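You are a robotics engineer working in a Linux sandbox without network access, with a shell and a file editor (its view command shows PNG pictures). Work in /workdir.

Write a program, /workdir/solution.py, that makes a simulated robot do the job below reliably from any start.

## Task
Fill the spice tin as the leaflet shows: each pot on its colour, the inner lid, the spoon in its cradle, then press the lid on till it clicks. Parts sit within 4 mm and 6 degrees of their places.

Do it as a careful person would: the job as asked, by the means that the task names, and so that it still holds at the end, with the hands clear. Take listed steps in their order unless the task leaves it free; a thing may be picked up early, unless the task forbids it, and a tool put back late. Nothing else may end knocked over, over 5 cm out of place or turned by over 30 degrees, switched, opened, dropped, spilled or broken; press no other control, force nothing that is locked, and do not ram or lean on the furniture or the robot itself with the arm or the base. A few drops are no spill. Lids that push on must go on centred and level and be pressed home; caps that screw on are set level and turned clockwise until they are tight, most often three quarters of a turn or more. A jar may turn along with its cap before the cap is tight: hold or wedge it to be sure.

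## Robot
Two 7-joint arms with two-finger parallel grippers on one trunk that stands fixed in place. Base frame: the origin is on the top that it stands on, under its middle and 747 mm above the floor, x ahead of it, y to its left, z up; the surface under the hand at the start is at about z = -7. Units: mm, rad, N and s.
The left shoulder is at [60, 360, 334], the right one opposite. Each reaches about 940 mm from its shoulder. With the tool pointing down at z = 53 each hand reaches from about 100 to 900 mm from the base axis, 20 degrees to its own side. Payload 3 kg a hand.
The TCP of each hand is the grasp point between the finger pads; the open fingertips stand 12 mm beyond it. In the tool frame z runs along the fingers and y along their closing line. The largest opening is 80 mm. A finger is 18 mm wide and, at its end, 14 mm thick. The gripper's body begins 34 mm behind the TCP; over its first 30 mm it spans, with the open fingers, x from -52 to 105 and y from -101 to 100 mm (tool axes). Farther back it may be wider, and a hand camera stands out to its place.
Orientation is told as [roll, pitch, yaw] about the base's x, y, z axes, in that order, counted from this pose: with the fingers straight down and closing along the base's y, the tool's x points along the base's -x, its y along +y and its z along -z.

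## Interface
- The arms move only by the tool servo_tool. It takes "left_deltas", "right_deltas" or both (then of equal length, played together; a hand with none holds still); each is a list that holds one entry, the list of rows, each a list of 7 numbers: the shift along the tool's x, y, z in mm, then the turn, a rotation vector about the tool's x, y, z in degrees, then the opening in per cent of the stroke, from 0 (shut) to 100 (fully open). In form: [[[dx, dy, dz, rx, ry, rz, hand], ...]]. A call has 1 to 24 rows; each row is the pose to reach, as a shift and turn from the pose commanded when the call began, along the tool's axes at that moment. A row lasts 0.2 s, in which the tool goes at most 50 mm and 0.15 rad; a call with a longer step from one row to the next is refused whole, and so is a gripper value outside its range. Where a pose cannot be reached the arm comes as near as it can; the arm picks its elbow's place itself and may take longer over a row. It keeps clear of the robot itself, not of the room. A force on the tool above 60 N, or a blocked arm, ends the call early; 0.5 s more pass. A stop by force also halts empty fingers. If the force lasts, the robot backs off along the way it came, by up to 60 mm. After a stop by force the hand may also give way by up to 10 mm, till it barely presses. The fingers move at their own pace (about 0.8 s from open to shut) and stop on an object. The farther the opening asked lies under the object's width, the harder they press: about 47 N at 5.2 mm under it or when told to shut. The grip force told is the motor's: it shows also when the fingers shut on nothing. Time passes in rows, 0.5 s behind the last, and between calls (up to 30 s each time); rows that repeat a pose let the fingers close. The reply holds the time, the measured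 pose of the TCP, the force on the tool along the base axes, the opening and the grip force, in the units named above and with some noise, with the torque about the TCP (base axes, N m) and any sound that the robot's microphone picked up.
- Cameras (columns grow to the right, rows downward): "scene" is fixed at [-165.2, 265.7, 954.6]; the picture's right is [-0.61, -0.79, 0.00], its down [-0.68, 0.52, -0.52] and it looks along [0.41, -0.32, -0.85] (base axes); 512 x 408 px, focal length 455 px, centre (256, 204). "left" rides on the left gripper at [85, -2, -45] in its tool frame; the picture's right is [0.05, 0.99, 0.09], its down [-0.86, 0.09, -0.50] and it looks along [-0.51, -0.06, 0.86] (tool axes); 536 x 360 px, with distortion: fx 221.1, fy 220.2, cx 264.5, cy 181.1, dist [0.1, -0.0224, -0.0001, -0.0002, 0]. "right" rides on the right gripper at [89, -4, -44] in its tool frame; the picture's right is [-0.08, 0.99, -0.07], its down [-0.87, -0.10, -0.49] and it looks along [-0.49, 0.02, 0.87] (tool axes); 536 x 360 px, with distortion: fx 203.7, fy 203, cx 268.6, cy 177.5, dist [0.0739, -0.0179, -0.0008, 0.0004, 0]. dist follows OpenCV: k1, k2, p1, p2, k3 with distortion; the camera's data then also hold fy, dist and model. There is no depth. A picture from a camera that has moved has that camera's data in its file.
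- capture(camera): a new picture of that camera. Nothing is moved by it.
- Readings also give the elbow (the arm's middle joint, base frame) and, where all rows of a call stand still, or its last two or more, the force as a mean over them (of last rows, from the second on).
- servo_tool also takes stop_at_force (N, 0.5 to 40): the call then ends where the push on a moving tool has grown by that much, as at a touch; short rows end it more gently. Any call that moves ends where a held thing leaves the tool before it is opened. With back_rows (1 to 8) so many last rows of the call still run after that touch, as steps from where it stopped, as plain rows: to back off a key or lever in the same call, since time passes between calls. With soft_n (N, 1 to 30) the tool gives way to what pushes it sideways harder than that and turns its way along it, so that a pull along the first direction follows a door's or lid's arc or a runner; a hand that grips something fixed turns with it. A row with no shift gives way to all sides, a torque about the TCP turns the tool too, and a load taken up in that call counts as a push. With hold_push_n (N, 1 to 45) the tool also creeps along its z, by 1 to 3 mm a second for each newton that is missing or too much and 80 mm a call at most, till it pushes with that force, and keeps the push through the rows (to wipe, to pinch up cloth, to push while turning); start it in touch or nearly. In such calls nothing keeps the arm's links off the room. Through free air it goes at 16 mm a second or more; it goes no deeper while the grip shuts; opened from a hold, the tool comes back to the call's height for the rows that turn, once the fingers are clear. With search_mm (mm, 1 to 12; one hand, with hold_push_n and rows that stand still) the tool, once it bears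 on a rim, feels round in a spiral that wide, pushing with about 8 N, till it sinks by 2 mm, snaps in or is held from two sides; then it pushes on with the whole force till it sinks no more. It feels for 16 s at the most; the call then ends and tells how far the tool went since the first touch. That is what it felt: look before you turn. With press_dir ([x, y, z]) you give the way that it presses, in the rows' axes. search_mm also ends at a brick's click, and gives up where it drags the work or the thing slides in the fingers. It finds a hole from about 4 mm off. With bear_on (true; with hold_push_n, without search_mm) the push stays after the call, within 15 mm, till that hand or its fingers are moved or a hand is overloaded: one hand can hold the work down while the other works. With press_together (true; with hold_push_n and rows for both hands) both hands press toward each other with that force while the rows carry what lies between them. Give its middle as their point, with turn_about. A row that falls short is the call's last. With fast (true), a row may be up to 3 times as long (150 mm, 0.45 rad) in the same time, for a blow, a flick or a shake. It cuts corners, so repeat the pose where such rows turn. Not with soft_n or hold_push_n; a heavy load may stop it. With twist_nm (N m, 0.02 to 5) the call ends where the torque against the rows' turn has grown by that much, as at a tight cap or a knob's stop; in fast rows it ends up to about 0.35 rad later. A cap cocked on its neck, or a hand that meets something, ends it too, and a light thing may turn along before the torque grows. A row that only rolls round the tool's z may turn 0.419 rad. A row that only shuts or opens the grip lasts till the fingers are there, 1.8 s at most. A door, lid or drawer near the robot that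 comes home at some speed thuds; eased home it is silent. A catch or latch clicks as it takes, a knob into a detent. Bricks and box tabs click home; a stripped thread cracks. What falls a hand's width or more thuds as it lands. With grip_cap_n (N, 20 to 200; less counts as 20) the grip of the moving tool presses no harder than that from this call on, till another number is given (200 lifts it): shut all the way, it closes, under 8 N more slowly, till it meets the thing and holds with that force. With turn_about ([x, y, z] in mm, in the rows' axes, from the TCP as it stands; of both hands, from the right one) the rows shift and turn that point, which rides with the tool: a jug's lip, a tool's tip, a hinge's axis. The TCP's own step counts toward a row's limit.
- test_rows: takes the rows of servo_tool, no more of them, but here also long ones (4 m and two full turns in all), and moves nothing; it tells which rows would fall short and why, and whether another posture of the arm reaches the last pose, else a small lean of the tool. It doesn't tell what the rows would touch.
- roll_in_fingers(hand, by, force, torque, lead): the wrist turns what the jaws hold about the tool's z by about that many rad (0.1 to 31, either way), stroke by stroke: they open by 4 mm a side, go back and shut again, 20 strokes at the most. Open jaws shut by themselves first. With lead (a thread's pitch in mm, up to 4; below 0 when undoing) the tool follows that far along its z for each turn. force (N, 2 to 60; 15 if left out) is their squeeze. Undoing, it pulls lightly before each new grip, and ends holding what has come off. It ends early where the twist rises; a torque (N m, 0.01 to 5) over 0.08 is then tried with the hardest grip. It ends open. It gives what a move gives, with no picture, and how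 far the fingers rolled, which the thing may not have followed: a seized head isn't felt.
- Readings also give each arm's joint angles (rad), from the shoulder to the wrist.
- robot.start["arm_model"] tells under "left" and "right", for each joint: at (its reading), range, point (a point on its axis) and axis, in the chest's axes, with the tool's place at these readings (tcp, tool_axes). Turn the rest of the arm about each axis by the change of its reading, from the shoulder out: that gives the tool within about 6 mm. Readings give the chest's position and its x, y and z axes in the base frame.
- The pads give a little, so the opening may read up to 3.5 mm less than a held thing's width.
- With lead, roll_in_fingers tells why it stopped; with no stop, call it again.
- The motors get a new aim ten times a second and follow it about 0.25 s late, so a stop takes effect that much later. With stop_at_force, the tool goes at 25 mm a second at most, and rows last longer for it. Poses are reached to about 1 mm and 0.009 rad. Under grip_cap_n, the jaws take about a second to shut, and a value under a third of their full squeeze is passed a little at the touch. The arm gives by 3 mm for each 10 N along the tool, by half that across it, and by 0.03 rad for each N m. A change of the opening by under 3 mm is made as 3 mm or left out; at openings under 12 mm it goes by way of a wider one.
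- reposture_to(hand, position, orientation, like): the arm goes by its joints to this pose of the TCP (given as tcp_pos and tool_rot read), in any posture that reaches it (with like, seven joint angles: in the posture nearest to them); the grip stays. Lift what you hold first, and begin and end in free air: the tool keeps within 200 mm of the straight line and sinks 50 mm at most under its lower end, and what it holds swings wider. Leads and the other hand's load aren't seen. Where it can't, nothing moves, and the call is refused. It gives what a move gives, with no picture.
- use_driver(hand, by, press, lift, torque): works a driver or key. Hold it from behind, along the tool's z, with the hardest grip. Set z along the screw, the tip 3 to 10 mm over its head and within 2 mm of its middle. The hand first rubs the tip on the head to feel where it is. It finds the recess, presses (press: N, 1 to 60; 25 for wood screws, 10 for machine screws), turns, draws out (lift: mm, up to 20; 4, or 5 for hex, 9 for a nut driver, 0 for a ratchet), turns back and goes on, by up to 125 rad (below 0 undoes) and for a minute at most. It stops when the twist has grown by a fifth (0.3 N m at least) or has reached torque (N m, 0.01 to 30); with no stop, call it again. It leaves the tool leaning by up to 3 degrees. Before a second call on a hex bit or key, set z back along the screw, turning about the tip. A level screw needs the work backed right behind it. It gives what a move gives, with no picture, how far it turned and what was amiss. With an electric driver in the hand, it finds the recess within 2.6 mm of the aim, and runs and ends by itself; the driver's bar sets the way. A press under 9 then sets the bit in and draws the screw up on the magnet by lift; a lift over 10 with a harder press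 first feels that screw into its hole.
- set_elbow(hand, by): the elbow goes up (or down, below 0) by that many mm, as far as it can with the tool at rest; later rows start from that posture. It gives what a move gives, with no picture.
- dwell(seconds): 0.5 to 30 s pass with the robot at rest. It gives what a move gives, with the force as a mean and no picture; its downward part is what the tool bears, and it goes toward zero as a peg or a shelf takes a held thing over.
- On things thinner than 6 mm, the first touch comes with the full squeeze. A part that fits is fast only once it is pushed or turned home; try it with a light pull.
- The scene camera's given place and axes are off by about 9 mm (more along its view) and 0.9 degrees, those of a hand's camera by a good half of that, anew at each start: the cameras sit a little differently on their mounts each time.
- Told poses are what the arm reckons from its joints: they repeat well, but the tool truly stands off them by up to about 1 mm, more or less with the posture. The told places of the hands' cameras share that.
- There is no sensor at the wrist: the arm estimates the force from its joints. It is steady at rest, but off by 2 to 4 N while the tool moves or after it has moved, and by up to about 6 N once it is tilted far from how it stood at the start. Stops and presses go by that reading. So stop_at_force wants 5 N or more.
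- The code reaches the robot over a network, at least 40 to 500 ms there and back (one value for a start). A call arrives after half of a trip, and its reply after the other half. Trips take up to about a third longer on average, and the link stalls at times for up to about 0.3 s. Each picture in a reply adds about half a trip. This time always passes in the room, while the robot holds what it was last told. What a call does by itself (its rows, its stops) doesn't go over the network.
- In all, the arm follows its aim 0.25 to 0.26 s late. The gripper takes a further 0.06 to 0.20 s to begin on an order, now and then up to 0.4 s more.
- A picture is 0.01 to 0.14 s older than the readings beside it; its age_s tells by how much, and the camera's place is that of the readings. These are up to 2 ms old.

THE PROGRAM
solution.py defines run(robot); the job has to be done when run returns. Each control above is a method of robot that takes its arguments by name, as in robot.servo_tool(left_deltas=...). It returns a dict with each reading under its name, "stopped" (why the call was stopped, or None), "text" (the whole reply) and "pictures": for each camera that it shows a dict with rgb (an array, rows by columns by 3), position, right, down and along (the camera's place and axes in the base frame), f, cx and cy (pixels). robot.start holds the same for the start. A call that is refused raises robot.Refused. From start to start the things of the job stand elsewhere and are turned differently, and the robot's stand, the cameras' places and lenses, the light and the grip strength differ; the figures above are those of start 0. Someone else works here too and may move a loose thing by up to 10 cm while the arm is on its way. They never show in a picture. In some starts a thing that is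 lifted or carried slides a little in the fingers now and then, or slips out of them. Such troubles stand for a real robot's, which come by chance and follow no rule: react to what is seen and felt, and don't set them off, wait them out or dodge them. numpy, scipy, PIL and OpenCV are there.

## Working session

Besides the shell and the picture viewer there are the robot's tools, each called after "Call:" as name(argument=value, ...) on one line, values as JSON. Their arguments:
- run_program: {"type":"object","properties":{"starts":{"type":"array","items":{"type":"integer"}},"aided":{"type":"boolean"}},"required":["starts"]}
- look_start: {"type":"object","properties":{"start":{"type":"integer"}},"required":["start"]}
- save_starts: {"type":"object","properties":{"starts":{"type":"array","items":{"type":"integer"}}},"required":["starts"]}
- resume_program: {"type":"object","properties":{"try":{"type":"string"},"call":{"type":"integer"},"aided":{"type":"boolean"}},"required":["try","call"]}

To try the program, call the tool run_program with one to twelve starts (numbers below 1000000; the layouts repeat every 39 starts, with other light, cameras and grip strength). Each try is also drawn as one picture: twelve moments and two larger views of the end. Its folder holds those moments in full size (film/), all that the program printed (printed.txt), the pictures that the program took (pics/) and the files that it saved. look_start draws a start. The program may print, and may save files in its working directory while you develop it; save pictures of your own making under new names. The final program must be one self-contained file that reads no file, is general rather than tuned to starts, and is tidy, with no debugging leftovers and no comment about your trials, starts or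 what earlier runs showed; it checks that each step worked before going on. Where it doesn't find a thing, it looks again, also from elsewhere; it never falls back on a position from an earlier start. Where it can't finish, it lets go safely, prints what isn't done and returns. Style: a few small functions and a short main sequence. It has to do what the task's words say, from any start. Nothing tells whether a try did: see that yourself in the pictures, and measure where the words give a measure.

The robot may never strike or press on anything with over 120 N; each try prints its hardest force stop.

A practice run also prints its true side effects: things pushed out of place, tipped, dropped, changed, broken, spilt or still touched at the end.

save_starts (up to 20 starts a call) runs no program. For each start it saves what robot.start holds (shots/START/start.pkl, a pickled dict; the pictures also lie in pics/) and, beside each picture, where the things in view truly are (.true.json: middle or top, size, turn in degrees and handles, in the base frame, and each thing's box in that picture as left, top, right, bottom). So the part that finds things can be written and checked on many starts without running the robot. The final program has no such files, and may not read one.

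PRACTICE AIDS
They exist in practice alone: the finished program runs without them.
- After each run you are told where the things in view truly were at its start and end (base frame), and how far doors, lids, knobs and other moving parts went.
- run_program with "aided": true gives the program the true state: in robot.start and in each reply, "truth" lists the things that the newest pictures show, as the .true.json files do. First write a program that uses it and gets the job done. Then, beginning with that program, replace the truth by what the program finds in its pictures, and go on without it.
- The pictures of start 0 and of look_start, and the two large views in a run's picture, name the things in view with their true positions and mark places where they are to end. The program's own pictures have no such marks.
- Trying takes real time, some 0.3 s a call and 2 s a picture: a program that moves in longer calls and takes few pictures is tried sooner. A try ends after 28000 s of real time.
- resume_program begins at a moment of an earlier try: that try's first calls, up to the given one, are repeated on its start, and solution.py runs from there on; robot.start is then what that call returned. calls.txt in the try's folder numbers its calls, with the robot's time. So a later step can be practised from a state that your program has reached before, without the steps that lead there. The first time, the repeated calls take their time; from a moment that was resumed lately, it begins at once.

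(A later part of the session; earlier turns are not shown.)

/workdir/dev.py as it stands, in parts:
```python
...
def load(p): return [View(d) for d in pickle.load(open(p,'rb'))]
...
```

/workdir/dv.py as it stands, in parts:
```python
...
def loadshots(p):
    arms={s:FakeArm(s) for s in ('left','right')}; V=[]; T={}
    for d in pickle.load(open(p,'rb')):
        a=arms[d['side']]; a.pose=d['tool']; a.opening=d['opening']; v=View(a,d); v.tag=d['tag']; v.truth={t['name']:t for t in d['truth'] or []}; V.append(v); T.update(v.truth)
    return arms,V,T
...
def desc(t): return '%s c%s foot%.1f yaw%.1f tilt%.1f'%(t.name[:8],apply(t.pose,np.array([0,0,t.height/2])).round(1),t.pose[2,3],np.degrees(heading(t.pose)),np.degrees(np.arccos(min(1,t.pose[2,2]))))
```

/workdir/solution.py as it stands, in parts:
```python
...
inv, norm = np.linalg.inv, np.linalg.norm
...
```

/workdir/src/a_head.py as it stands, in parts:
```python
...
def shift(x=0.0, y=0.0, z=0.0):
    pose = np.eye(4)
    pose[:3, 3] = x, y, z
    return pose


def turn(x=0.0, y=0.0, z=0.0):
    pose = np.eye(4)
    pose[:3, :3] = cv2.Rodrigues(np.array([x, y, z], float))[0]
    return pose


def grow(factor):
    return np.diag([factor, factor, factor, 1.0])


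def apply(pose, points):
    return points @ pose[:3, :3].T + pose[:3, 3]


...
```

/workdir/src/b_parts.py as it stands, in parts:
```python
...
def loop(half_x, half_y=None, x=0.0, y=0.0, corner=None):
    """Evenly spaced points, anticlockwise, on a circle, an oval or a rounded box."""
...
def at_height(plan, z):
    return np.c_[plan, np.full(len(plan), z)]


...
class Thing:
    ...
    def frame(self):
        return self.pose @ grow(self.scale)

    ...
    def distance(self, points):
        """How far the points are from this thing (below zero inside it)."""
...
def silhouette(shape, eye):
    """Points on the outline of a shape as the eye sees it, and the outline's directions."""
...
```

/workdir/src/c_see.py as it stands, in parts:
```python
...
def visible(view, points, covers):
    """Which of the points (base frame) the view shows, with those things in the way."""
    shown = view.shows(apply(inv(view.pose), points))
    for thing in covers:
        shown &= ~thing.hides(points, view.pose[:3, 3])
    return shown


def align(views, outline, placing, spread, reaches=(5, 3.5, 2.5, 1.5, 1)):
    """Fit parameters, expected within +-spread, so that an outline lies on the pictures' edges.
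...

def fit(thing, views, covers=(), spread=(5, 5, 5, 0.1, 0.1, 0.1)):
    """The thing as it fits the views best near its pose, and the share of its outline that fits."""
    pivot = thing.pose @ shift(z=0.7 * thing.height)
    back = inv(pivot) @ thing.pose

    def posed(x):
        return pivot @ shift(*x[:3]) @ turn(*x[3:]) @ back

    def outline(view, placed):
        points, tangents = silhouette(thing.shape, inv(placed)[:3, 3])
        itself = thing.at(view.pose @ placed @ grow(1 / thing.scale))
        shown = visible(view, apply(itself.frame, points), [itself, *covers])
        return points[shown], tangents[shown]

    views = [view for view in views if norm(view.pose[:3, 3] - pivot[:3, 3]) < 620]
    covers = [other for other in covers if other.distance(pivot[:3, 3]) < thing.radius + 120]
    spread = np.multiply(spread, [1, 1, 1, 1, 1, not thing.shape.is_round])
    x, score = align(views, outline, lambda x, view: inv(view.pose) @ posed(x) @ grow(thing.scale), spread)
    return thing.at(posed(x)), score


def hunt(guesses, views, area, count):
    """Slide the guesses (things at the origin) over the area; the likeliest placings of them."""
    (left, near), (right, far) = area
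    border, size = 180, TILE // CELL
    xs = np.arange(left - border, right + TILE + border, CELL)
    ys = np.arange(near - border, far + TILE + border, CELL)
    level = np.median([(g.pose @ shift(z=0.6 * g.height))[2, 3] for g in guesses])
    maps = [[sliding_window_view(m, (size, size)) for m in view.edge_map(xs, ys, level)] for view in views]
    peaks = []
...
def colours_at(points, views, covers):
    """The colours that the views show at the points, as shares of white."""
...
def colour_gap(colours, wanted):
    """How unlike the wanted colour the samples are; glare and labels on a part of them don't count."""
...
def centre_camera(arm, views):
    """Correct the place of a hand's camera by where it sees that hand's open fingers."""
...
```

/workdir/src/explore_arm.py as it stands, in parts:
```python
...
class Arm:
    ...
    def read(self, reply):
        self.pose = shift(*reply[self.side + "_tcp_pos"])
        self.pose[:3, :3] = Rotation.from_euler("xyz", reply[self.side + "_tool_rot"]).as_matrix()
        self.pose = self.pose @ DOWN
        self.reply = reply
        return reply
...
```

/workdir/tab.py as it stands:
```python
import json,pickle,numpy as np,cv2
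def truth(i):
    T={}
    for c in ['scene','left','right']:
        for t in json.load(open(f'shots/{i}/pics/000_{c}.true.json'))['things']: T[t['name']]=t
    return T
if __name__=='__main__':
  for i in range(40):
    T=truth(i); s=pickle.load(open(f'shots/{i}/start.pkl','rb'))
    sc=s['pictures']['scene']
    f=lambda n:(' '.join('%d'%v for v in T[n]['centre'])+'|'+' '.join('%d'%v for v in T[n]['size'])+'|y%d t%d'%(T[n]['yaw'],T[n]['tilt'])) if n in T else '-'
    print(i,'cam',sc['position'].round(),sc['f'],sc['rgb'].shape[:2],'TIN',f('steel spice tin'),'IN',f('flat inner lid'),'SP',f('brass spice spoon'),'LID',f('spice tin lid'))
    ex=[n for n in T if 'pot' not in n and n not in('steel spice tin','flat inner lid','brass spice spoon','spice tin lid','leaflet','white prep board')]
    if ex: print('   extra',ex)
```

```bash
cd /workdir && sed -n '/^def run/,$p' solution.py && ls runs/006_start0 runs/007_start0 && head -c 3000 runs/007_start0/log.txt && python3 -c "
import json
d=json.load(open('shots/0/pics/000_scene.true.json'))
for t in d['things']: print(t)
print([k for k in d if k!='things'])
"
```

```text
def run(robot):
    L, R = Arm(robot,'left'), Arm(robot,'right'); s=1.08; z0=4.6; out=[]
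    R.follow([up(R.pose,330)]); park(R); a=L
    def shot(tag): v=a.look(); v['tag']=tag; out.append(v)
    tin=shift(331.4,-81.7,z0)@turn(z=-1.529)
    for lean in (0,6,12,20,30):
        t=tr(a,'orange'); th=np.radians(lean)
        G=shift(*t['centre'][:2],z0+36.2*s+1.5+10*np.cos(th)+9*np.sin(th))@turn(y=th)@DOWN@shift(3*np.tan(th)*0,0,0)
        a.width=32; a.travel(up(G,150)); a.follow([up(G,90)]); a.follow([G],stop_at_force=10); log('lean',lean,state(a)); log(grip(a,0))
        a.follow([up(G,100)]); log('  lifted',st(tr(a,'orange')),state(a)); shot('held')
        a.follow([G],stop_at_force=8); grip(a,32); a.follow([up(G,150)]); log('  down',st(tr(a,'orange')))
    for name,ang,off in (('purple',None,0),('red',120,1),('orange',0,2),('black',240,3),('blue',300,0)):
        t=tr(a,name); G=shift(*t['centre'][:2],t['foot_top_z'][0]+36.2*s+11.5)@DOWN
        a.width=32; a.travel(up(G,160)); a.follow([up(G,90)]); a.follow([G],stop_at_force=10); log(name,grip(a,0)); a.follow([up(G,160)])
        c=tin[:3,3] if ang is None else apply(tin,68.5*np.array([np.cos(np.radians(ang)),np.sin(np.radians(ang)),0]))
        yaw=0 if ang is None else wrap(2*(np.radians(ang)-1.529+.8))/2-.8
        P=shift(c[0]+off,c[1],z0+40.2*s+11.5)@turn(z=yaw)@DOWN
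        a.travel(up(P,160)); shot('above'); a.follow([shift(z=20)@P]); a.follow([shift(z=16)@P]); log('  pre',a.pose[:3,3]-P[:3,3]); shot('pre'); a.follow([shift(z=-4)@P],pace=2,stop_at_force=8); log('  ',a.pose[:3,3]-P[:3,3],state(a))
        grip(a,26); a.follow([up(P,160)]); log('  placed',c,st(tr(a,name)),st(tr(a,'steel'))); shot('after')
    park(L); a=R
    a.travel(shift(450,-300,200)@DOWN)
    t=tr(a,'inner'); log(st(t)); g=turn(z=np.radians(-163-10))@shift(z=3*s+13)@DOWN; G=shift(*t['centre'][:2],z0)@turn(z=np.radians(t['yaw']))@g
    a.width=32; a.travel(up(G,130)); a.follow([up(G,60)]); a.follow([G],stop_at_force=10); log('inner',state(a),grip(a,0)); a.follow([up(G,130)]); log(st(tr(a,'inner')))
    P=tin@shift(z=60*s)@g; a.travel(up(P,140)); shot('above'); a.follow([shift(z=24)@P]); a.follow([shift(z=20)@P]); shot('pre'); log('  pre',a.pose[:3,3]-P[:3,3],st(tr(a,'inner'))); a.follow([shift(z=-4)@P],pace=2,stop_at_force=8); log('  ',a.pose[:3,3]-P[:3,3],state(a))
    grip(a,32); a.follow([up(P,200)]); log('  placed',st(tr(a,'inner')),st(tr(a,'steel'))); shot('after')
    park(R); a=L
    a.width=30; a.travel(shift(260,-284,200)@turn(z=-1.57)@DOWN)
    t=tr(a,'spoon'); g=shift(3,0,13)@DOWN; G=shift(*t['centre'][:2],t['foot_top_z'][0])@turn(z=np.radians(t['yaw']))@g
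    a.follow([up(G,60)]); a.follow([G],stop_at_force=10); log('spoon',state(a),grip(a,0)); a.follow([up(G,130)]); log(st(tr(a,'spoon')),state(a))
    P=tin@shift(0,-48*s,64*s)@g; a.travel(up(P,130)); shot('above'); a.follow([shift(z=16)@P]); shot('pre'); a.follow([shift(z=-6)@P],pace=2,stop_at_force=6); log('  ',a.pose[:3,3]-P[:3,3],state(a),st(tr(a,'spoon'))); shot('touch')
    grip(a,24); a.follow([up(P,200)]); log('  placed',st(tr(a,'spoon')),st(tr(a,'inner'))); shot('after')
    park(L); a=R
    a.width=55; g=shift(z=22*s+14)@turn(z=-.7)@DOWN; G=shift(268.2,-535.7,24.7)@turn(.0656,-.0452)@shift(z=-22*s)@g
    a.travel(up(G,160)); a.follow([up(G,80)]); a.follow([G],stop_at_force=10); log('lid',state(a),grip(a,0),a.reply['right_joint angles']); a.follow([up(G,160)]); log(st(tr(a,'tin lid')),state(a))
    P=tin@shift(z=60*s)@g; a.travel(up(P,170)); shot('above'); a.follow([shift(z=24)@P]); a.follow([shift(z=20)@P]); shot('pre'); log('  pre',a.pose[:3,3]-P[:3,3],st(tr(a,'tin lid')))
    for f in (8,15,25,40):
        a.follow([shift(z=-22)@P],pace=2,stop_at_force=f); log('  ',f,a.pose[:3,3]-P[:3,3],state(a),st(tr(a,'tin lid')))
        if 'click' in a.reply['text']: log({k:v for k,v in a.reply.items() if not k.startswith(('left','right','truth','text'))}); break
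    a.follow([shift(z=2)@a.pose]); grip(a,55); a.follow([up(P,200)]); log('  placed',st(tr(a,'tin lid')),st(tr(a,'steel'))); shot('after')
    pickle.dump(out,open('shots.pkl','wb'))
runs/006_start0:
calls.txt
film
film.png
pics
poses.pkl
printed.txt
shots.pkl
solution.py

runs/007_start0:
calls.txt
film
film.png
log.txt
pics
printed.txt
shots.pkl
solution.py
lean 0 (array([469. , 186. ,  55.5]), [-1.8, 1.3, 3.5], 31.7, 'clock: 11.4')
(17.1, 47.1)
  lifted ([469.0, 184.0, 77.0], 15.0, 0, [48.0, 106.0]) (array([469. , 184.8,  99.7]), [-1.2, 1.8, 1.3], 17.1, 'clock: 13.9')
  down ([469.0, 190.0, 33.0], 15.0, 0, [5.0, 62.0])
lean 6 (array([469.2, 190.7,  56.8]), [-1.9, 0.6, 0.9], 32.1, 'clock: 25.1')
(16.5, 46.6)
  lifted ([469.0, 189.0, 77.0], 14.0, 0, [48.0, 106.0]) (array([468.2, 189.8, 100.5]), [-1.5, 0.5, 2.5], 16.4, 'clock: 27.9')
  down ([470.0, 189.0, 33.0], 14.0, 0, [5.0, 62.0])
lean 12 (array([470.1, 189.5,  57. ]), [-1.6, 2.4, 2.2], 32.5, 'clock: 39.6')
(16.4, 46.8)
  lifted ([470.0, 188.0, 76.0], 12.0, 0, [47.0, 104.0]) (array([469.7, 189.2,  99.9]), [-1.1, 1.5, 0.5], 16.4, 'clock: 42.3')
  down ([470.0, 191.0, 33.0], 13.0, 0, [5.0, 62.0])
lean 20 (array([470.3, 190.7,  58.2]), [-1.1, 0.9, 1.1], 32.5, 'clock: 53.6')
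(16.4, 46.9)
  lifted ([471.0, 189.0, 74.0], 12.0, 0, [46.0, 103.0]) (array([470.3, 190. ,  99.3]), [-0.9, 2.4, -0.4], 16.4, 'clock: 56.1')
  down ([471.0, 191.0, 33.0], 13.0, 0, [5.0, 62.0])
lean 30 (array([470.8, 190.9,  58.5]), [-3.3, 1.5, 2.1], 32.5, 'clock: 67.1')
(16.4, 47.0)
  lifted ([471.0, 190.0, 74.0], 12.0, 0, [45.0, 102.0]) (array([470.4, 191.1,  98.8]), [-1.2, -0.1, -1.7], 16.4, 'clock: 69.6')
  down ([472.0, 189.0, 33.0], 12.0, 0, [5.0, 62.0])
purple (17.1, 47.0)
  pre [ 1.    0.1  16.08]
   [ 0.1   0.3  -4.32] (array([331.5, -81.4,  55.2]), [-1.9, 0.8, 1.5], 0.0, 'clock: 92.6')
  placed [331.4 -81.7   4.6] ([595.0, 88.0, 22.0], -96.0, 0, [-7.0, 50.0]) ([331.0, -82.0, 44.0], -88.0, 0, [5.0, 84.0])
red (17.2, 47.3)
  pre [-0.24  0.1  15.38]
   [ 0.76 -0.8   0.78] (array([391. , -45.8,  60.3]), [-0.6, 0.2, 1.6], 17.2, "clock: 113.9 | stopped in row 10 (left hand): the force on the tool changed by as much as was asked; the commanded pose now lies on the row's line, as far along as the tool got")
  placed [389.24 -45.     4.6 ] ([390.0, -46.0, 37.0], 140.0, 0, [9.0, 66.0]) ([331.0, -82.0, 44.0], -88.0, 0, [5.0, 84.0])
orange (17.1, 47.2)
  pre [ 0.44  0.24 15.48]
   [-0.56 -0.06 -3.62] (array([ 335.7, -150.2,   55.9]), [-2.0, 0.3, 0.8], 0.0, 'clock: 133.6')
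  placed [ 334.26 -150.14    4.6 ] ([472.0, 152.0, 33.0], -1.0, 0, [5.0, 62.0]) ([331.0, -82.0, 44.0], -88.0, 0, [5.0, 84.0])
black (16.9, 47.3)
  pre [-0.1  -0.54 15.88]
   [-0.2  -0.24  9.28] (array([273.5, -50.2,  68.8]), [0.5, -1.3, 1.6], 16.9, "clock: 152.9 | stopped in row 6 (left hand): the force on the tool changed by as much as was asked; the commanded pose now lies on the row's line, as far along as the tool got")
  placed [270.7  -49.96   4.6 ] ([271.0, -51.0, 37.0], 95.0, 0, [9.0, 66.0]) ([331.0, -83.0, 44.0], -88.0, 0, [5.0, 84.0])
blue (17.3, 46.8)
  pre [ 0.04  0.2  16.48]
   [ 0.24 -0.5   0.68] (array([ 273.8, -118.9,   60.2]), [1.6, -0.5, -0.3], 17.3, "clock: 172.3 | stopped in row 11 (left hand): the force on the tool changed by as much as was asked; the commanded pose now lies on the row's line, as{'name': 'yellow spice pot', 'centre': [266.0, 57.0, 33.0], 'size': [59.0, 59.0, 57.0], 'yaw': -82.0, 'tilt': 0, 'foot_top_z': [5.0, 62.0], 'box': [198, 223, 225, 253]}
{'name': 'red spice pot', 'centre': [343.0, 222.0, 33.0], 'size': [59.0, 59.0, 57.0], 'yaw': 108.0, 'tilt': 0, 'foot_top_z': [5.0, 62.0], 'box': [135, 240, 147, 263]}
{'name': 'green spice pot', 'centre': [206.0, 200.0, 33.0], 'size': [59.0, 59.0, 57.0], 'yaw': -145.0, 'tilt': 0, 'foot_top_z': [5.0, 62.0], 'box': [158, 279, 189, 311]}
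{'name': 'black spice pot', 'centre': [373.0, 127.0, 33.0], 'size': [59.0, 59.0, 57.0], 'yaw': 120.0, 'tilt': 0, 'foot_top_z': [5.0, 62.0], 'box': [146, 208, 175, 238]}
{'name': 'blue spice pot', 'centre': [491.0, 21.0, 33.0], 'size': [59.0, 59.0, 57.0], 'yaw': -176.0, 'tilt': 0, 'foot_top_z': [5.0, 62.0], 'box': [158, 153, 184, 181]}
{'name': 'orange spice pot', 'centre': [469.0, 185.0, 33.0], 'size': [59.0, 59.0, 57.0], 'yaw': 12.0, 'tilt': 0, 'foot_top_z': [5.0, 62.0], 'box': [103, 194, 133, 223]}
{'name': 'purple spice pot', 'centre': [372.0, 312.0, 22.0], 'size': [59.0, 59.0, 57.0], 'yaw': 144.0, 'tilt': 0, 'foot_top_z': [-7.0, 50.0]}
{'name': 'flat inner lid', 'centre': [421.0, -303.0, 14.0], 'size': [207.0, 207.0, 20.0], 'yaw': 163.0, 'tilt': 0, 'foot_top_z': [5.0, 24.0], 'box': [249, 99, 325, 158]}
{'name': 'brass spice spoon', 'centre': [260.0, -284.0, 16.0], 'size': [95.0, 26.0, 9.0], 'yaw': -88.0, 'tilt': 0, 'foot_top_z': [11.0, 20.0], 'box': [308, 155, 337, 177]}
{'name': 'spice tin lid', 'centre': [268.0, -535.0, 25.0], 'size': [226.0, 226.0, 48.0], 'yaw': 90.0, 'tilt': 4, 'foot_top_z': [-11.0, 61.0], 'box': [346, 85, 417, 154]}
{'name': 'leaflet', 'centre': [654.0, -156.0, 126.0], 'size': [420.0, 193.0, 265.0], 'yaw': -88.0, 'tilt': 0, 'foot_top_z': [-7.0, 258.0], 'box': [90, 12, 272, 165]}
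{'name': 'white prep board', 'centre': [362.0, -157.0, 2.0], 'size': [832.0, 318.0, 18.0], 'yaw': -88.0, 'tilt': 0, 'foot_top_z': [-7.0, 11.0], 'box': [102, 64, 377, 301]}
{'name': 'steel spice tin', 'centre': [331.0, -82.0, 44.0], 'size': [216.0, 216.0, 80.0], 'yaw': -88.0, 'tilt': 0, 'foot_top_z': [5.0, 84.0], 'box': [196, 137, 288, 230]}
['time_s']
```

View /workdir/start0/pics/000_scene.png

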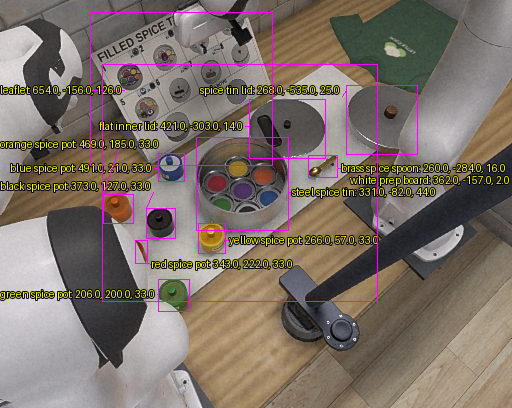

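```bash
cd /workdir && cat > tmp/leaf.py <<'E'
import sys; sys.path.insert(0,'/workdir')
from dv import *
from tab import truth
tiles=[]
for i in range(40):
    T=truth(i); s=pickle.load(open(f'shots/{i}/start.pkl','rb')); sc=s['pictures']['scene']
    if 'leaflet' not in T: continue
    L=T['leaflet']; P=shift(*L['centre'][:2],L['foot_top_z'][0])@turn(z=np.radians(L['yaw']))
    w,d,h=L['size']
    u,v=np.meshgrid(np.linspace(-w/2,w/2,240),np.linspace(1,0,170))
    pts=apply(P,np.dstack([u,-d/2+v*h*0.51,v*h]))-sc['position']
    z=pts@sc['along']; px=np.dstack([pts@sc['right']/z*sc['f']+sc['cx'],pts@sc['down']/z*sc['f']+sc['cy']])
    im=cv2.remap(sc['rgb'],px.astype(np.float32),None,cv2.INTER_CUBIC)[...,::-1].copy()
    im=np.uint8(np.clip(im*(220/np.quantile(im.reshape(-1,3),.8,axis=0).clip(30)),0,255))
    cv2.putText(im,str(i),(2,14),0,.5,(0,0,255),2); tiles.append(im)
while len(tiles)%8: tiles.append(0*tiles[0])
cv2.imwrite('tmp/leaf.png',np.vstack([np.hstack(tiles[k:k+8]) for k in range(0,len(tiles),8)]))
E
python3 tmp/leaf.py
```

```text
(no output)
```

View /workdir/tmp/leaf.png

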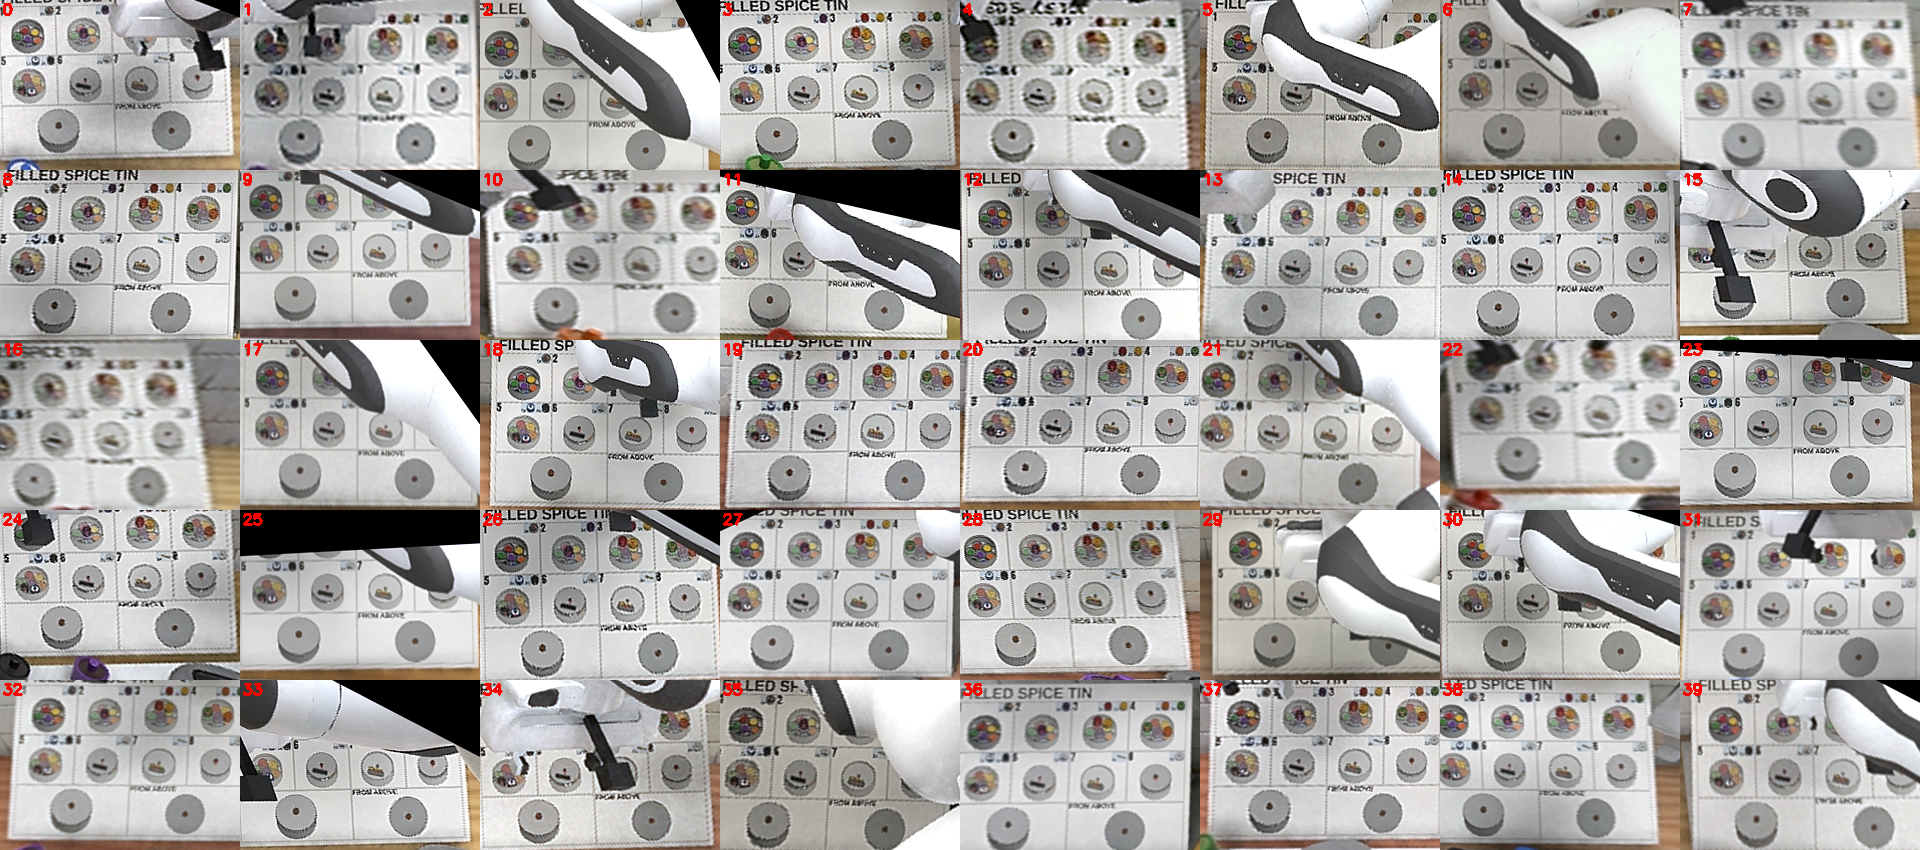

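```bash
cd /workdir && python3 - <<'E'
import re
s=open('src/c_see.py').read()
old=s[s.index('def fit(thing'):s.index('def hunt(')]
new='''def outliner(thing, covers=()):
    def outline(view, placed):
        points, tangents = silhouette(thing.shape, inv(placed)[:3, 3])
        itself = thing.at(view.pose @ placed @ grow(1 / thing.scale))
        shown = visible(view, apply(itself.frame, points), [itself, *covers])
        return points[shown], tangents[shown]
    return outline


def fit(thing, views, covers=(), spread=(5, 5, 5, 0.1, 0.1, 0.1)):
    """The thing as it fits the views best near its pose, and the share of its outline that fits."""
    pivot = thing.pose @ shift(z=0.7 * thing.height)

    def posed(x):
        return thing.at(pivot @ shift(*x[:3]) @ turn(*x[3:]) @ inv(pivot) @ thing.pose)

    views = [view for view in views if norm(view.pose[:3, 3] - pivot[:3, 3]) < 620]
    covers = [other for other in covers if other.distance(pivot[:3, 3]) < thing.radius + 120]
    spread = np.multiply(spread, [1, 1, 1, 1, 1, not thing.shape.is_round])
    x, score = align(views, outliner(thing, covers), lambda x, view: inv(view.pose) @ posed(x).frame, spread)
    return posed(x), score


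'''
s=s.replace(old,new)
s+='''

def measure_tin(tin, views):
    """Fit the tin's pose and size together with the way each camera is turned on its mount."""
    def posed(x):
        pose = tin.pose @ shift(*x[:3]) @ turn(z=x[3])
        return Thing(tin.name, tin.shape, tin.colour, tin.scale + x[4], pose)

    def fixed(x, arm):
        return turn(*x[5:8] if arm.side == "left" else x[8:]) @ arm.camera_fix

    x, score = align(views, outliner(tin),
                     lambda x, view: inv(view.tool @ fixed(x, view.arm) @ view.mount) @ posed(x).frame,
                     np.array([8, 8, 8, 0.1, 0.04] + 6 * [0.01]))
    for arm in {view.arm for view in views}:
        arm.camera_fix = fixed(x, arm)
    return posed(x), score
'''
open('src/c_see.py','w').write(s)
E
cat > tmp/t1.py <<'E'
import sys; sys.path.insert(0,'/workdir')
from dv import *
for st in (0,39,21):
    arms,V,T=loadshots(f'runs/006_start{st}/shots.pkl')
    if st==0: print([(v.arm.side[0],v.tag,v.opening) for v in V])
    for a in arms.values(): centre_camera(a,[v for v in V if v.arm is a and v.opening>78])
    t=T['steel spice tin']; print('true',t['centre'],t['size'],t['yaw'],t['foot_top_z'])
    tin=Thing('tin',TIN,None,t['size'][0]/200+.02,shift(t['centre'][0]+2,t['centre'][1]-2,6)@turn(z=np.radians(t['yaw']+3)))
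    VV=[v for v in V if norm(v.pose[:3,3]-tin.pose[:3,3])<620]
    for k in range(3):
        t0=time.time(); tin,sc=measure_tin(tin,VV); print(desc(tin),round(tin.scale,4),round(sc,2),round(time.time()-t0,1),[Rotation.from_matrix(a.camera_fix[:3,:3]).as_rotvec(degrees=True) for a in arms.values()])
    for a in arms.values():
        a.white=np.ones(3); c=colours_at(apply(tin.frame,at_height(loop(115),0)),[v for v in VV if v.arm is a],[tin]); a.white=np.quantile(c,.7,axis=0); print(a.side,len(c),np.quantile(c,[.3,.5,.7,.9],axis=0).round().tolist())
    for w,n in zip(WELLS,'purple orange yellow red green black blue'.split()):
        c=colours_at(apply(tin.frame@shift(*w),TIN.skin),VV,[tin]); 
        t=T[n+' spice pot']; p=Thing(n,POT,None,tin.scale,shift(*t['centre'][:2],t['foot_top_z'][0])); p,sc=fit(p,V,[tin])
        cp=colours_at(apply(p.frame,POT.skin),[v for v in V if norm(v.pose[:3,3]-p.pose[:3,3])<500],[tin,p])
        print('%7s'%n,'well',np.median(c,axis=0),'pot',np.median(cp,axis=0),np.array([colour_gap(cp,k) for k in POT_COLOURS.values()]),desc(p),t['centre'],t['tilt'],round(sc,2))
    for n,S in (('flat inner lid',INNER_LID),('brass spice spoon',SPOON),('spice tin lid',LID)):
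        t=T[n]; p=Thing(n,S,None,tin.scale,shift(*t['centre'][:2],t['centre'][2]-t['size'][2]/2)@turn(z=np.radians(t['yaw']))); p,sc=fit(p,V,[tin]);p,sc=fit(p,V,[tin])
        cp=colours_at(apply(p.frame,S.skin),[v for v in V if norm(v.pose[:3,3]-p.pose[:3,3])<500],[tin,p])
        print(np.median(cp,axis=0),np.array([colour_gap(cp,k) for k in (POT_COLOURS['black'],BRASS,WALNUT)]),desc(p),t['centre'],t['yaw'],t['tilt'],round(sc,2))
E
python3 tmp/t1.py
```

```text
[('r', 'survey', 80.0), ('r', 'survey', 80.0), ('r', 'survey', 80.0), ('r', 'survey', 80.0), ('r', 'survey', 80.0), ('r', 'survey', 80.0), ('r', 'survey', 80.0), ('r', 'survey', 80.0), ('l', 'survey', 80.0), ('l', 'survey', 80.0), ('l', 'survey', 80.0), ('l', 'survey', 80.0), ('l', 'survey', 80.0), ('l', 'survey', 80.0), ('l', 'survey', 80.0), ('l', 'survey', 80.0), ('l', 'steel spice tin', 80.0), ('l', 'steel spice tin', 80.0), ('l', 'steel spice tin', 80.0), ('l', 'steel spice tin', 80.0), ('l', 'steel spice tin', 80.0), ('l', 'steel spice tin', 80.0), ('l', 'brass spice spoon', 80.0), ('l', 'brass spice spoon', 80.0), ('l', 'brass spice spoon', 80.0), ('l', 'orange spice pot', 80.0), ('l', 'orange spice pot', 80.0), ('l', 'orange spice pot', 80.0), ('l', 'orange spice pot', 80.0), ('r', 'flat inner lid', 80.0), ('r', 'flat inner lid', 80.0), ('r', 'flat inner lid', 80.0), ('r', 'flat inner lid', 80.0), ('r', 'spice tin lid', 80.0), ('r', 'spice tin lid', 80.0), ('r', 'spice tin lid', 80.0), ('r', 'spice tin lid', 80.0)]
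true [331.0, -82.0, 44.0] [216.0, 216.0, 80.0] -88.0 [5.0, 84.0]
tin c[331.5 -81.7  44.6] foot4.5 yaw-87.5 tilt0.0 1.0824 0.83 0.5 [array([ 0.61, -0.51, -0.24]), array([-0.23, -0.06, -0.3 ])]
tin c[331.5 -81.7  44.6] foot4.5 yaw-87.5 tilt0.0 1.0824 0.83 0.6 [array([ 0.61, -0.51, -0.24]), array([-0.23, -0.06, -0.3 ])]
tin c[331.5 -81.7  44.6] foot4.5 yaw-87.5 tilt0.0 1.0824 0.83 0.6 [array([ 0.61, -0.51, -0.24]), array([-0.23, -0.06, -0.3 ])]
left 529 [[111.0, 119.0, 105.0], [124.0, 135.0, 126.0], [148.0, 151.0, 140.0], [168.0, 184.0, 174.0]]
right 466 [[139.0, 131.0, 133.0], [151.0, 143.0, 146.0], [164.0, 154.0, 158.0], [177.0, 167.0, 171.0]]
 purple well [0.56 0.41 0.77] pot [0.53 0.37 0.6 ] [0.1  0.39 0.35 0.37 0.3  0.24 0.12] purple c[371.7 312.8  21.8] foot-6.7 yaw0.0 tilt0.7 [372.0, 312.0, 22.0] 0 0.8
 orange well [1.04 0.59 0.42] pot [0.94 0.58 0.21] [0.34 0.19 0.11 0.07 0.31 0.51 0.24] orange c[469.  186.3  33.1] foot4.6 yaw0.0 tilt0.3 [469.0, 185.0, 33.0] 0 0.77
 yellow well [1.07 0.95 0.38] pot [0.93 0.85 0.34] [0.33 0.33 0.09 0.21 0.22 0.46 0.2 ] yellow c[265.8  57.2  33.2] foot4.7 yaw0.0 tilt0.3 [266.0, 57.0, 33.0] 0 0.77
    red well [0.74 0.28 0.31] pot [0.72 0.37 0.32] [0.24 0.18 0.22 0.17 0.3  0.41 0.17] red c[342.7 222.8  33.3] foot4.8 yaw0.0 tilt0.7 [343.0, 222.0, 33.0] 0 0.75
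  green well [0.32 0.56 0.32] pot [0.4  0.61 0.4 ] [0.28 0.46 0.31 0.4  0.12 0.32 0.13] green c[205.2 200.4  33.5] foot5.0 yaw0.0 tilt1.1 [206.0, 200.0, 33.0] 0 0.79
  black well [0.3  0.33 0.35] pot [0.35 0.37 0.38] [0.2  0.42 0.33 0.38 0.24 0.29 0.05] black c[372.9 127.8  33.2] foot4.7 yaw0.0 tilt0.4 [373.0, 127.0, 33.0] 0 0.68
   blue well [0.35 0.53 0.89] pot [0.35 0.49 0.82] [0.17 0.5  0.43 0.48 0.31 0.11 0.16] blue c[491.4  22.3  32.4] foot3.9 yaw0.0 tilt0.7 [491.0, 21.0, 33.0] 0 0.72
[0.27 0.28 0.3 ] [0.04 0.22 0.2 ] flat inn c[ 421.7 -302.9   14.3] foot4.4 yaw162.5 tilt0.5 [421.0, -303.0, 14.0] 163.0 0 0.7
[0.73 0.63 0.34] [0.19 0.05 0.1 ] brass sp c[ 260.7 -282.8   15.6] foot11.3 yaw-87.8 tilt2.7 [260.0, -284.0, 16.0] -88.0 0 0.6
[0.51 0.38 0.3 ] [0.12 0.13 0.09] spice ti c[ 268.8 -534.6   23.3] foot-0.5 yaw90.0 tilt3.1 [268.0, -535.0, 25.0] 90.0 4 0.57
true [331.0, -82.0, 44.0] [216.0, 216.0, 80.0] -88.0 [5.0, 84.0]
tin c[331.1 -82.5  44.6] foot4.6 yaw-87.7 tilt0.0 1.0811 0.8 0.6 [array([ 0.03, -0.4 , -0.21]), array([-0.13,  0.02,  0.24])]
tin c[331.1 -82.5  44.6] foot4.6 yaw-87.7 tilt0.0 1.081 0.8 0.5 [array([ 0.03, -0.4 , -0.21]), array([-0.13,  0.02,  0.24])]
tin c[331.1 -82.5  44.6] foot4.6 yaw-87.7 tilt0.0 1.081 0.8 0.5 [array([ 0.03, -0.4 , -0.21]), array([-0.13,  0.02,  0.24])]
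left 479 [[126.0, 133.0, 122.0], [140.0, 148.0, 138.0], [156.0, 163.0, 154.0], [185.0, 196.0, 187.0]]
right 495 [[164.0, 142.0, 129.0], [178.0, 154.0, 141.0], [185.0, 161.0, 148.0], [207.0, 181.0, 166.0]]
 purple well [0.6  0.38 0.8 ] pot [0.62 0.42 0.65] [0.09 0.38 0.35 0.37 0.32 0.25 0.13] purple c[372.3 312.   21.6] foot-6.9 yaw0.0 tilt0.7 [372.0, 312.0, 22.0] 0 0.8
 orange well [1.08 0.55 0.25] pot [1.08 0.62 0.32] [0.33 0.17 0.14 0.09 0.33 0.51 0.24] orange c[469.1 185.1  33.1] foot4.6 yaw0.0 tilt0.7 [469.0, 185.0, 33.0] 0 0.75
 yellow well [1.06 0.91 0.19] pot [1.13 0.98 0.4 ] [0.33 0.31 0.09 0.19 0.24 0.46 0.21] yellow c[265.8  56.7  32.6] foot4.2 yaw0.0 tilt0.4 [266.0, 57.0, 33.0] 0 0.76
    red well [0.83 0.25 0.22] pot [0.88 0.4  0.4 ] [0.23 0.17 0.23 0.19 0.32 0.42 0.18] red c[342.9 222.1  33. ] foot4.5 yaw0.0 tilt0.8 [343.0, 222.0, 33.0] 0 0.71
  green well [0.3  0.57 0.3 ] pot [0.53 0.72 0.48] [0.28 0.44 0.29 0.38 0.14 0.33 0.14] green c[205.5 200.1  32.8] foot4.3 yaw0.0 tilt1.2 [206.0, 200.0, 33.0] 0 0.73
  black well [0.27 0.28 0.29] pot [0.4  0.4  0.41] [0.2  0.41 0.32 0.37 0.24 0.3  0.06] black c[373.  127.   32.8] foot4.3 yaw0.0 tilt0.3 [373.0, 127.0, 33.0] 0 0.67
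   blue well [0.31 0.48 0.87] pot [0.39 0.54 0.87] [0.18 0.5  0.43 0.48 0.3  0.12 0.17] blue c[491.4  21.2  32.4] foot3.9 yaw0.0 tilt1.0 [491.0, 21.0, 33.0] 0 0.72
[0.3  0.3  0.31] [0.04 0.21 0.19] flat inn c[ 421.2 -303.3   14.5] foot4.6 yaw162.4 tilt0.0 [421.0, -303.0, 14.0] 163.0 0 0.71
[0.91 0.76 0.35] [0.22 0.03 0.1 ] brass sp c[ 259.7 -283.4   15. ] foot10.7 yaw-88.2 tilt0.2 [260.0, -284.0, 16.0] -88.0 0 0.62
[0.6  0.44 0.36] [0.14 0.12 0.08] spice ti c[ 268.1 -535.1   24.5] foot0.8 yaw90.0 tilt4.4 [268.0, -535.0, 25.0] 90.0 4 0.7
true [299.0, -92.0, 46.0] [204.0, 204.0, 76.0] -91.0 [8.0, 83.0]
tin c[299.2 -92.8  45.9] foot8.1 yaw-90.5 tilt0.0 1.0211 0.82 0.5 [array([-0.11, -0.08, -0.15]), array([-0.09, -0.35,  0.26])]
tin c[299.2 -92.8  45.9] foot8.1 yaw-90.5 tilt0.0 1.0211 0.82 0.7 [array([-0.11, -0.08, -0.15]), array([-0.09, -0.35,  0.26])]
tin c[299.2 -92.8  45.9] foot8.1 yaw-90.5 tilt0.0 1.0211 0.82 0.7 [array([-0.11, -0.08, -0.15]), array([-0.09, -0.35,  0.26])]
left 462 [[130.0, 115.0, 111.0], [153.0, 138.0, 131.0], [179.0, 161.0, 150.0], [195.0, 177.0, 165.0]]
right 466 [[140.0, 137.0, 125.0], [154.0, 150.0, 137.0], [167.0, 162.0, 149.0], [189.0, 183.0, 168.0]]
 purple well [0.66 0.43 0.85] pot [0.57 0.41 0.69] [0.1  0.41 0.36 0.4  0.3  0.25 0.13] purple c[330.3  68.   34.5] foot7.6 yaw0.0 tilt0.3 [330.0, 69.0, 35.0] 0 0.74
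 orange well [1.16 0.6  0.32] pot [0.88 0.51 0.31] [0.29 0.18 0.15 0.11 0.31 0.47 0.21] orange c[412.7 192.4  34.8] foot7.9 yaw0.0 tilt0.5 [412.0, 193.0, 35.0] 0 0.73
 yellow well [1.14 0.96 0.27] pot [0.72 0.57 0.17] [0.4  0.27 0.05 0.16 0.27 0.55 0.26] yellow c[448.5 298.   23.2] foot-3.7 yaw0.0 tilt0.7 [448.0, 299.0, 23.0] 0 0.74
    red well [0.84 0.28 0.27] pot [0.76 0.32 0.31] [0.25 0.13 0.23 0.16 0.33 0.44 0.19] red c[169.3 115.9  34.5] foot7.6 yaw0.0 tilt0.7 [170.0, 116.0, 35.0] 0 0.72
  green well [0.34 0.61 0.33] pot [0.4  0.59 0.34] [0.29 0.43 0.29 0.37 0.12 0.34 0.13] green c[205.1 227.   34.1] foot7.2 yaw0.0 tilt0.9 [205.0, 227.0, 35.0] 0 0.72
  black well [0.31 0.3  0.31] pot [0.3  0.26 0.23] [0.21 0.34 0.27 0.31 0.24 0.32 0.06] black c[366.7 294.8  23. ] foot-4.0 yaw0.0 tilt0.6 [366.0, 296.0, 23.0] 0 0.68
   blue well [0.35 0.53 0.91] pot [0.36 0.48 0.74] [0.17 0.48 0.4  0.45 0.29 0.13 0.15] blue c[452.9 107.2  34.2] foot7.3 yaw0.0 tilt1.0 [453.0, 108.0, 35.0] 0 0.71
[0.33 0.32 0.32] [0.04 0.21 0.19] flat inn c[ 402.1 -291.    17.5] foot8.2 yaw-156.7 tilt0.2 [402.0, -291.0, 17.0] -157.0 0 0.74
[0.74 0.61 0.24] [0.24 0.03 0.11] brass sp c[ 216.8 -290.3   18.5] foot14.4 yaw-90.9 tilt0.4 [217.0, -290.0, 19.0] -91.0 0 0.64
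[0.5  0.39 0.31] [0.13 0.11 0.08] spice ti c[ 240.1 -582.6   26.8] foot4.4 yaw-139.0 tilt4.7 [240.0, -582.0, 27.0] -139.0 5 0.71
```

```bash
cd /workdir && sed -n '/^def run/,$p' runs/006_start0/solution.py; tail -n 22 runs/007_start0/log.txt | cut -c1-330; cat > tmp/t2.py <<'E'
import sys; sys.path.insert(0,'/workdir')
from dv import *
from tab import truth
for i in range(39):
    T=truth(i)
    if 'steel spice tin' not in T: print(i,'no tin'); continue
    t=T['steel spice tin']; F=inv(shift(*t['centre'])@turn(z=np.radians(t['yaw'])))
    L=T.get('leaflet'); l=apply(F,np.array(L['centre']))
    out=[(n[:3],apply(F,np.array(T[n]['centre']))[:2].round().astype(int).tolist()) for n in T if ('pot' in n or 'lid' in n) and apply(F,np.array(T[n]['centre']))[1]>135]
    print(i,len(T),'leaf u',int(l[0]),'foot v',int(l[1]-96),'dyaw',L['yaw']-t['yaw'],out)
E
python3 tmp/t2.py
```

```text
def run(robot):
    L, R = Arm(robot,'left'), Arm(robot,'right')
    out=[]
    def park(a): a.travel(shift(300,a.sign*660,330)@turn(z=a.sign*0.5)@DOWN)
    for a in (L,R):
        p=a.pose.copy(); p[2,3]=max(p[2,3],330); a.follow([p])
    park(L)
    for a in (R,L):
        for x,y,d,yaw,pitch in [(400,0,400,0,.15),(340,0,380,-1.4,.5),(340,130,340,-2.3,.3),(340,200,400,-1.2,.0),(320,200,340,0,.75),(360,330,400,0.9,.4),(340,560,400,0,.5),(340,650,380,1.2,.3)]:
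            if a.travel(viewpose((x,a.sign*y,0),d,a.sign*yaw,pitch)):
                v=a.look(); v['tag']='survey'; out.append(v); print(a.side,a.pose[:3,3],a.reply[a.side+'_joint angles'],a.reply['clock'])
        park(a)
    T={t['name']:t for v in out for t in v['truth']}
    def near(a,name,views,dz=0):
        c=np.array(T[name]['centre'])+[0,0,dz]
        for d,yaw,pitch in views:
            P=viewpose(c,d,yaw,pitch)
            U=P.copy(); U[2,3]=max(U[2,3],170)
            if a.travel(U) and a.follow([P],stop_at_force=15) :
                v=a.look(); v['tag']=name; out.append(v)
                a.follow([U])
    near(L,'steel spice tin',[(230,0,.5),(200,-1.5,.5),(200,-1.5,0),(200,0,0),(220,-2.8,.2),(220,-1.2,-.3)])
    near(L,'brass spice spoon',[(130,0,.5),(125,0,0),(130,-3.1,0),(130,-3.1,.5),(150,0,-.35)])
    near(L,'orange spice pot',[(150,0,.5),(150,0,0),(150,1.4,0),(170,-1.4,-.3)])
    park(L)
    near(R,'flat inner lid',[(180,0,.5),(140,0,0),(140,0,.8),(160,-1.2,.3)])
    near(R,'spice tin lid',[(190,-.7,.5),(170,-.7,.2),(200,-2,.1),(200,2.4,-.2)])
    park(R)
    pickle.dump(out,open('shots.pkl','wb'))
([421.0, -303.0, 14.0], 163.0, 0, [5.0, 24.0])
inner (array([ 421.7, -303.2,   20.8]), [0.4, 0.8, 2.2], 31.9, 'clock: 194.8') (18.7, 46.7)
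([420.0, -303.0, 123.0], 163.0, 0, [113.0, 133.0])
  pre [-0.8   0.5  19.96] ([331.0, -81.0, 99.0], -88.0, 0, [88.0, 110.0])
   [ 0.6   0.4  -0.14] (array([332. , -81.3,  85.5]), [1.2, 2.0, 0.8], 18.7, "clock: 207.9 | stopped in row 12 (right hand): the force on the tool changed by as much as was asked; the commanded pose now lies on the row's line, as far along as the tool got")
  placed ([332.0, -82.0, 79.0], -88.0, 0, [69.0, 89.0]) ([331.0, -83.0, 44.0], -88.0, 0, [5.0, 84.0])
TEST left hand would fall short: row 6 (row 6: the arm would meet the other arm; short by 22.0 mm and 0.035 rad; no clear posture reaches the last pose from here; it does with the tool turned by [0.0, 0.26
REF it found no way there; nothing moved
spoon (array([216.1, 499.9, 260.9]), [0.4, 0.8, 2.0], 30.2, 'clock: 223.7 | left hand out of reach, approached as far as the arm can: row 1 (row 1: joint 2, 4 at its end (1 is at the shoulder); short by 41.0 mm and 0.105 rad)') (0.0, 33.7)
([260.0, -284.0, 16.0], -88.0, 0, [11.0, 20.0]) (array([217. , 497.6, 260.5]), [1.3, -0.1, 1.8], 0.0, 'clock: 226.3 | left hand out of reach, approached as far as the arm can: row 1 (row 1: joint 2, 4 at its end (1 is at the shoulder); short by 42.0 mm and 0.105 rad)')
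TEST left hand would fall short: row 3, 4, 5, 6 (row 3: the arm would meet the robot's body; short by 65.0 mm and 0.192 rad; another posture of the arm reaches the last pose)
   [ 0.37 -0.54  1.18] (array([280.1, -87.4,  87.9]), [-1.3, 1.3, 2.9], 0.0, "clock: 236.4 | stopped in row 10 (left hand): the force on the tool changed by as much as was asked; the commanded pose now lies on the row's line, as far along as the tool got") ([260.0, -284.0, 16.0], -88.0, 0, [11.0, 20.0])
  placed ([260.0, -284.0, 16.0], -88.0, 0, [11.0, 20.0]) ([331.0, -81.0, 190.0], -89.0, 0, [180.0, 201.0])
lid (array([ 267.7, -537. ,   38.3]), [0.4, 1.1, -0.3], 54.7, 'clock: 260.1') (32.3, 47.0) [-2.433, -0.414, 2.079, 2.892, 1.55, 0.431, -1.148]
([267.0, -536.0, 147.0], 91.0, 5, [111.0, 183.0]) (array([ 267. , -537. ,  159.8]), [0.2, 1.6, -4.4], 32.3, 'clock: 263.5')
TEST right hand would fall short: row 4, 5, 6 (row 4: the arm would meet the robot's body; short by 18.0 mm and 1.152 rad; another posture of the arm reaches the last pose)
  pre [-0.1   0.1  19.24] ([332.0, -81.0, 114.0], 3.0, 0, [89.0, 138.0])
   8 [-0.2   0.5   4.64] (array([331.2, -81.2, 111.8]), [-0.2, 1.4, -3.5], 32.3, "clock: 274.1 | stopped in row 11 (right hand): the force on the tool changed by as much as was asked; the commanded pose now lies on the row's line, as far along as the tool got") ([331.0, -81.0, 99.0], 3.0, 0, [75.0, 122.0])
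   15 [-0.2   0.5   4.64] (array([331.2, -81.2, 111.8]), [0.4, 1.8, -2.4], 32.3, "clock: 275.9 | stopped in row 4 (right hand): the force on the tool changed by as much as was asked; the commanded pose now lies on the row's line, as far along as the tool got") ([331.0, -81.0, 99.0], 3.0, 0, [75.0, 122.0])
   25 [-0.6   0.1   3.24] (array([330.8, -81.6, 110.4]), [-1.4, 0.1, -3.6], 32.3, "clock: 278.0 | heard: snap | stopped in row 6 (right hand): the force on the tool changed by as much as was asked; the commanded pose now lies on the row's line, as far along as the tool got") ([331.0, -81.0, 97.0], 3.0, 0, [74.0, 121.0])
   40 [0.2  0.6  3.04] (array([331.6, -81.1, 110.2]), [0.3, 2.6, -2.4], 32.3, "clock: 280.6 | stopped in row 9 (right hand): the force on the tool changed by as much as was asked; the commanded pose now lies on the row's line, as far along as the tool got") ([332.0, -81.0, 97.0], 3.0, 0, [74.0, 121.0])
  placed ([331.0, -81.0, 97.0], 3.0, 0, [74.0, 121.0]) ([331.0, -81.0, 44.0], -88.0, 0, [5.0, 84.0])
0 13 leaf u 85 foot v 224 dyaw 0.0 [('blu', [-97, 163]), ('ora', [-262, 147])]
1 13 leaf u 83 foot v 218 dyaw 1.0 [('red', [-193, 170]), ('pur', [-89, 167])]
2 13 leaf u 76 foot v 220 dyaw -1.0 [('yel', [-405, 137]), ('gre', [-125, 150])]
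3 no tin
4 12 leaf u 76 foot v 218 dyaw 0.0 [('blu', [-292, 190])]
5 13 leaf u 77 foot v 215 dyaw 0.0 [('gre', [-100, 146])]
6 13 leaf u 56 foot v 220 dyaw 0.0 [('yel', [-316, 138]), ('gre', [-222, 144]), ('blu', [-135, 167])]
7 no tin
8 13 leaf u 82 foot v 219 dyaw -1.0 [('bla', [-160, 142]), ('ora', [-38, 159])]
9 13 leaf u 86 foot v 212 dyaw 1.0 [('blu', [-228, 172])]
10 12 leaf u 74 foot v 219 dyaw 0.0 [('ora', [-66, 170])]
11 13 leaf u 59 foot v 219 dyaw 0.0 [('yel', [-167, 161]), ('red', [-28, 184])]
12 13 leaf u 68 foot v 221 dyaw 1.0 []
13 11 leaf u 79 foot v 218 dyaw 0.0 [('gre', [-41, 138]), ('bla', [-130, 166]), ('blu', [-236, 170])]
14 no tin
15 13 leaf u 90 foot v 219 dyaw 1.0 [('red', [-200, 159]), ('gre', [-54, 143])]
16 12 leaf u 138 foot v 214 dyaw 1.0 [('red', [7, 157]), ('blu', [-288, 169])]
17 no tin
18 13 leaf u 76 foot v 217 dyaw 0.0 [('yel', [-13, 159]), ('red', [-298, 153])]
19 13 leaf u 78 foot v 218 dyaw 0.0 [('gre', [-211, 140]), ('bla', [-315, 153]), ('ora', [-26, 159])]
20 13 leaf u 76 foot v 216 dyaw 0.0 [('yel', [-317, 157]), ('blu', [-81, 140])]
21 13 leaf u 11 foot v 218 dyaw 3.0 [('yel', [-394, 142]), ('blu', [-203, 150])]
22 12 leaf u 73 foot v 217 dyaw 0.0 []
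23 13 leaf u 96 foot v 209 dyaw -2.0 [('yel', [-334, 150]), ('pur', [-66, 157])]
24 12 leaf u 76 foot v 218 dyaw 0.0 [('red', [-272, 169]), ('bla', [-139, 165]), ('pur', [-15, 157])]
25 12 leaf u 54 foot v 219 dyaw 2.0 [('bla', [-242, 167])]
26 no tin
27 13 leaf u 77 foot v 219 dyaw 0.0 [('gre', [-231, 139])]
28 no tin
29 13 leaf u 97 foot v 216 dyaw 0.0 [('red', [-151, 144])]
30 13 leaf u 86 foot v 211 dyaw 2.0 [('red', [-83, 136]), ('gre', [-331, 153])]
31 12 leaf u 78 foot v 215 dyaw 0.0 [('yel', [-360, 162]), ('blu', [8, 158])]
32 no tin
33 13 leaf u 73 foot v 218 dyaw 0.0 []
34 13 leaf u 71 foot v 224 dyaw 0.0 [('blu', [-377, 180])]
35 13 leaf u 60 foot v 216 dyaw 2.0 [('pur', [-278, 149])]
36 no tin
37 13 leaf u 172 foot v 210 dyaw 1.0 [('gre', [-6, 159]), ('ora', [-301, 146])]
38 13 leaf u 82 foot v 217 dyaw 0.0 [('gre', [-328, 139]), ('bla', [-135, 147]), ('blu', [-22, 147])]
```

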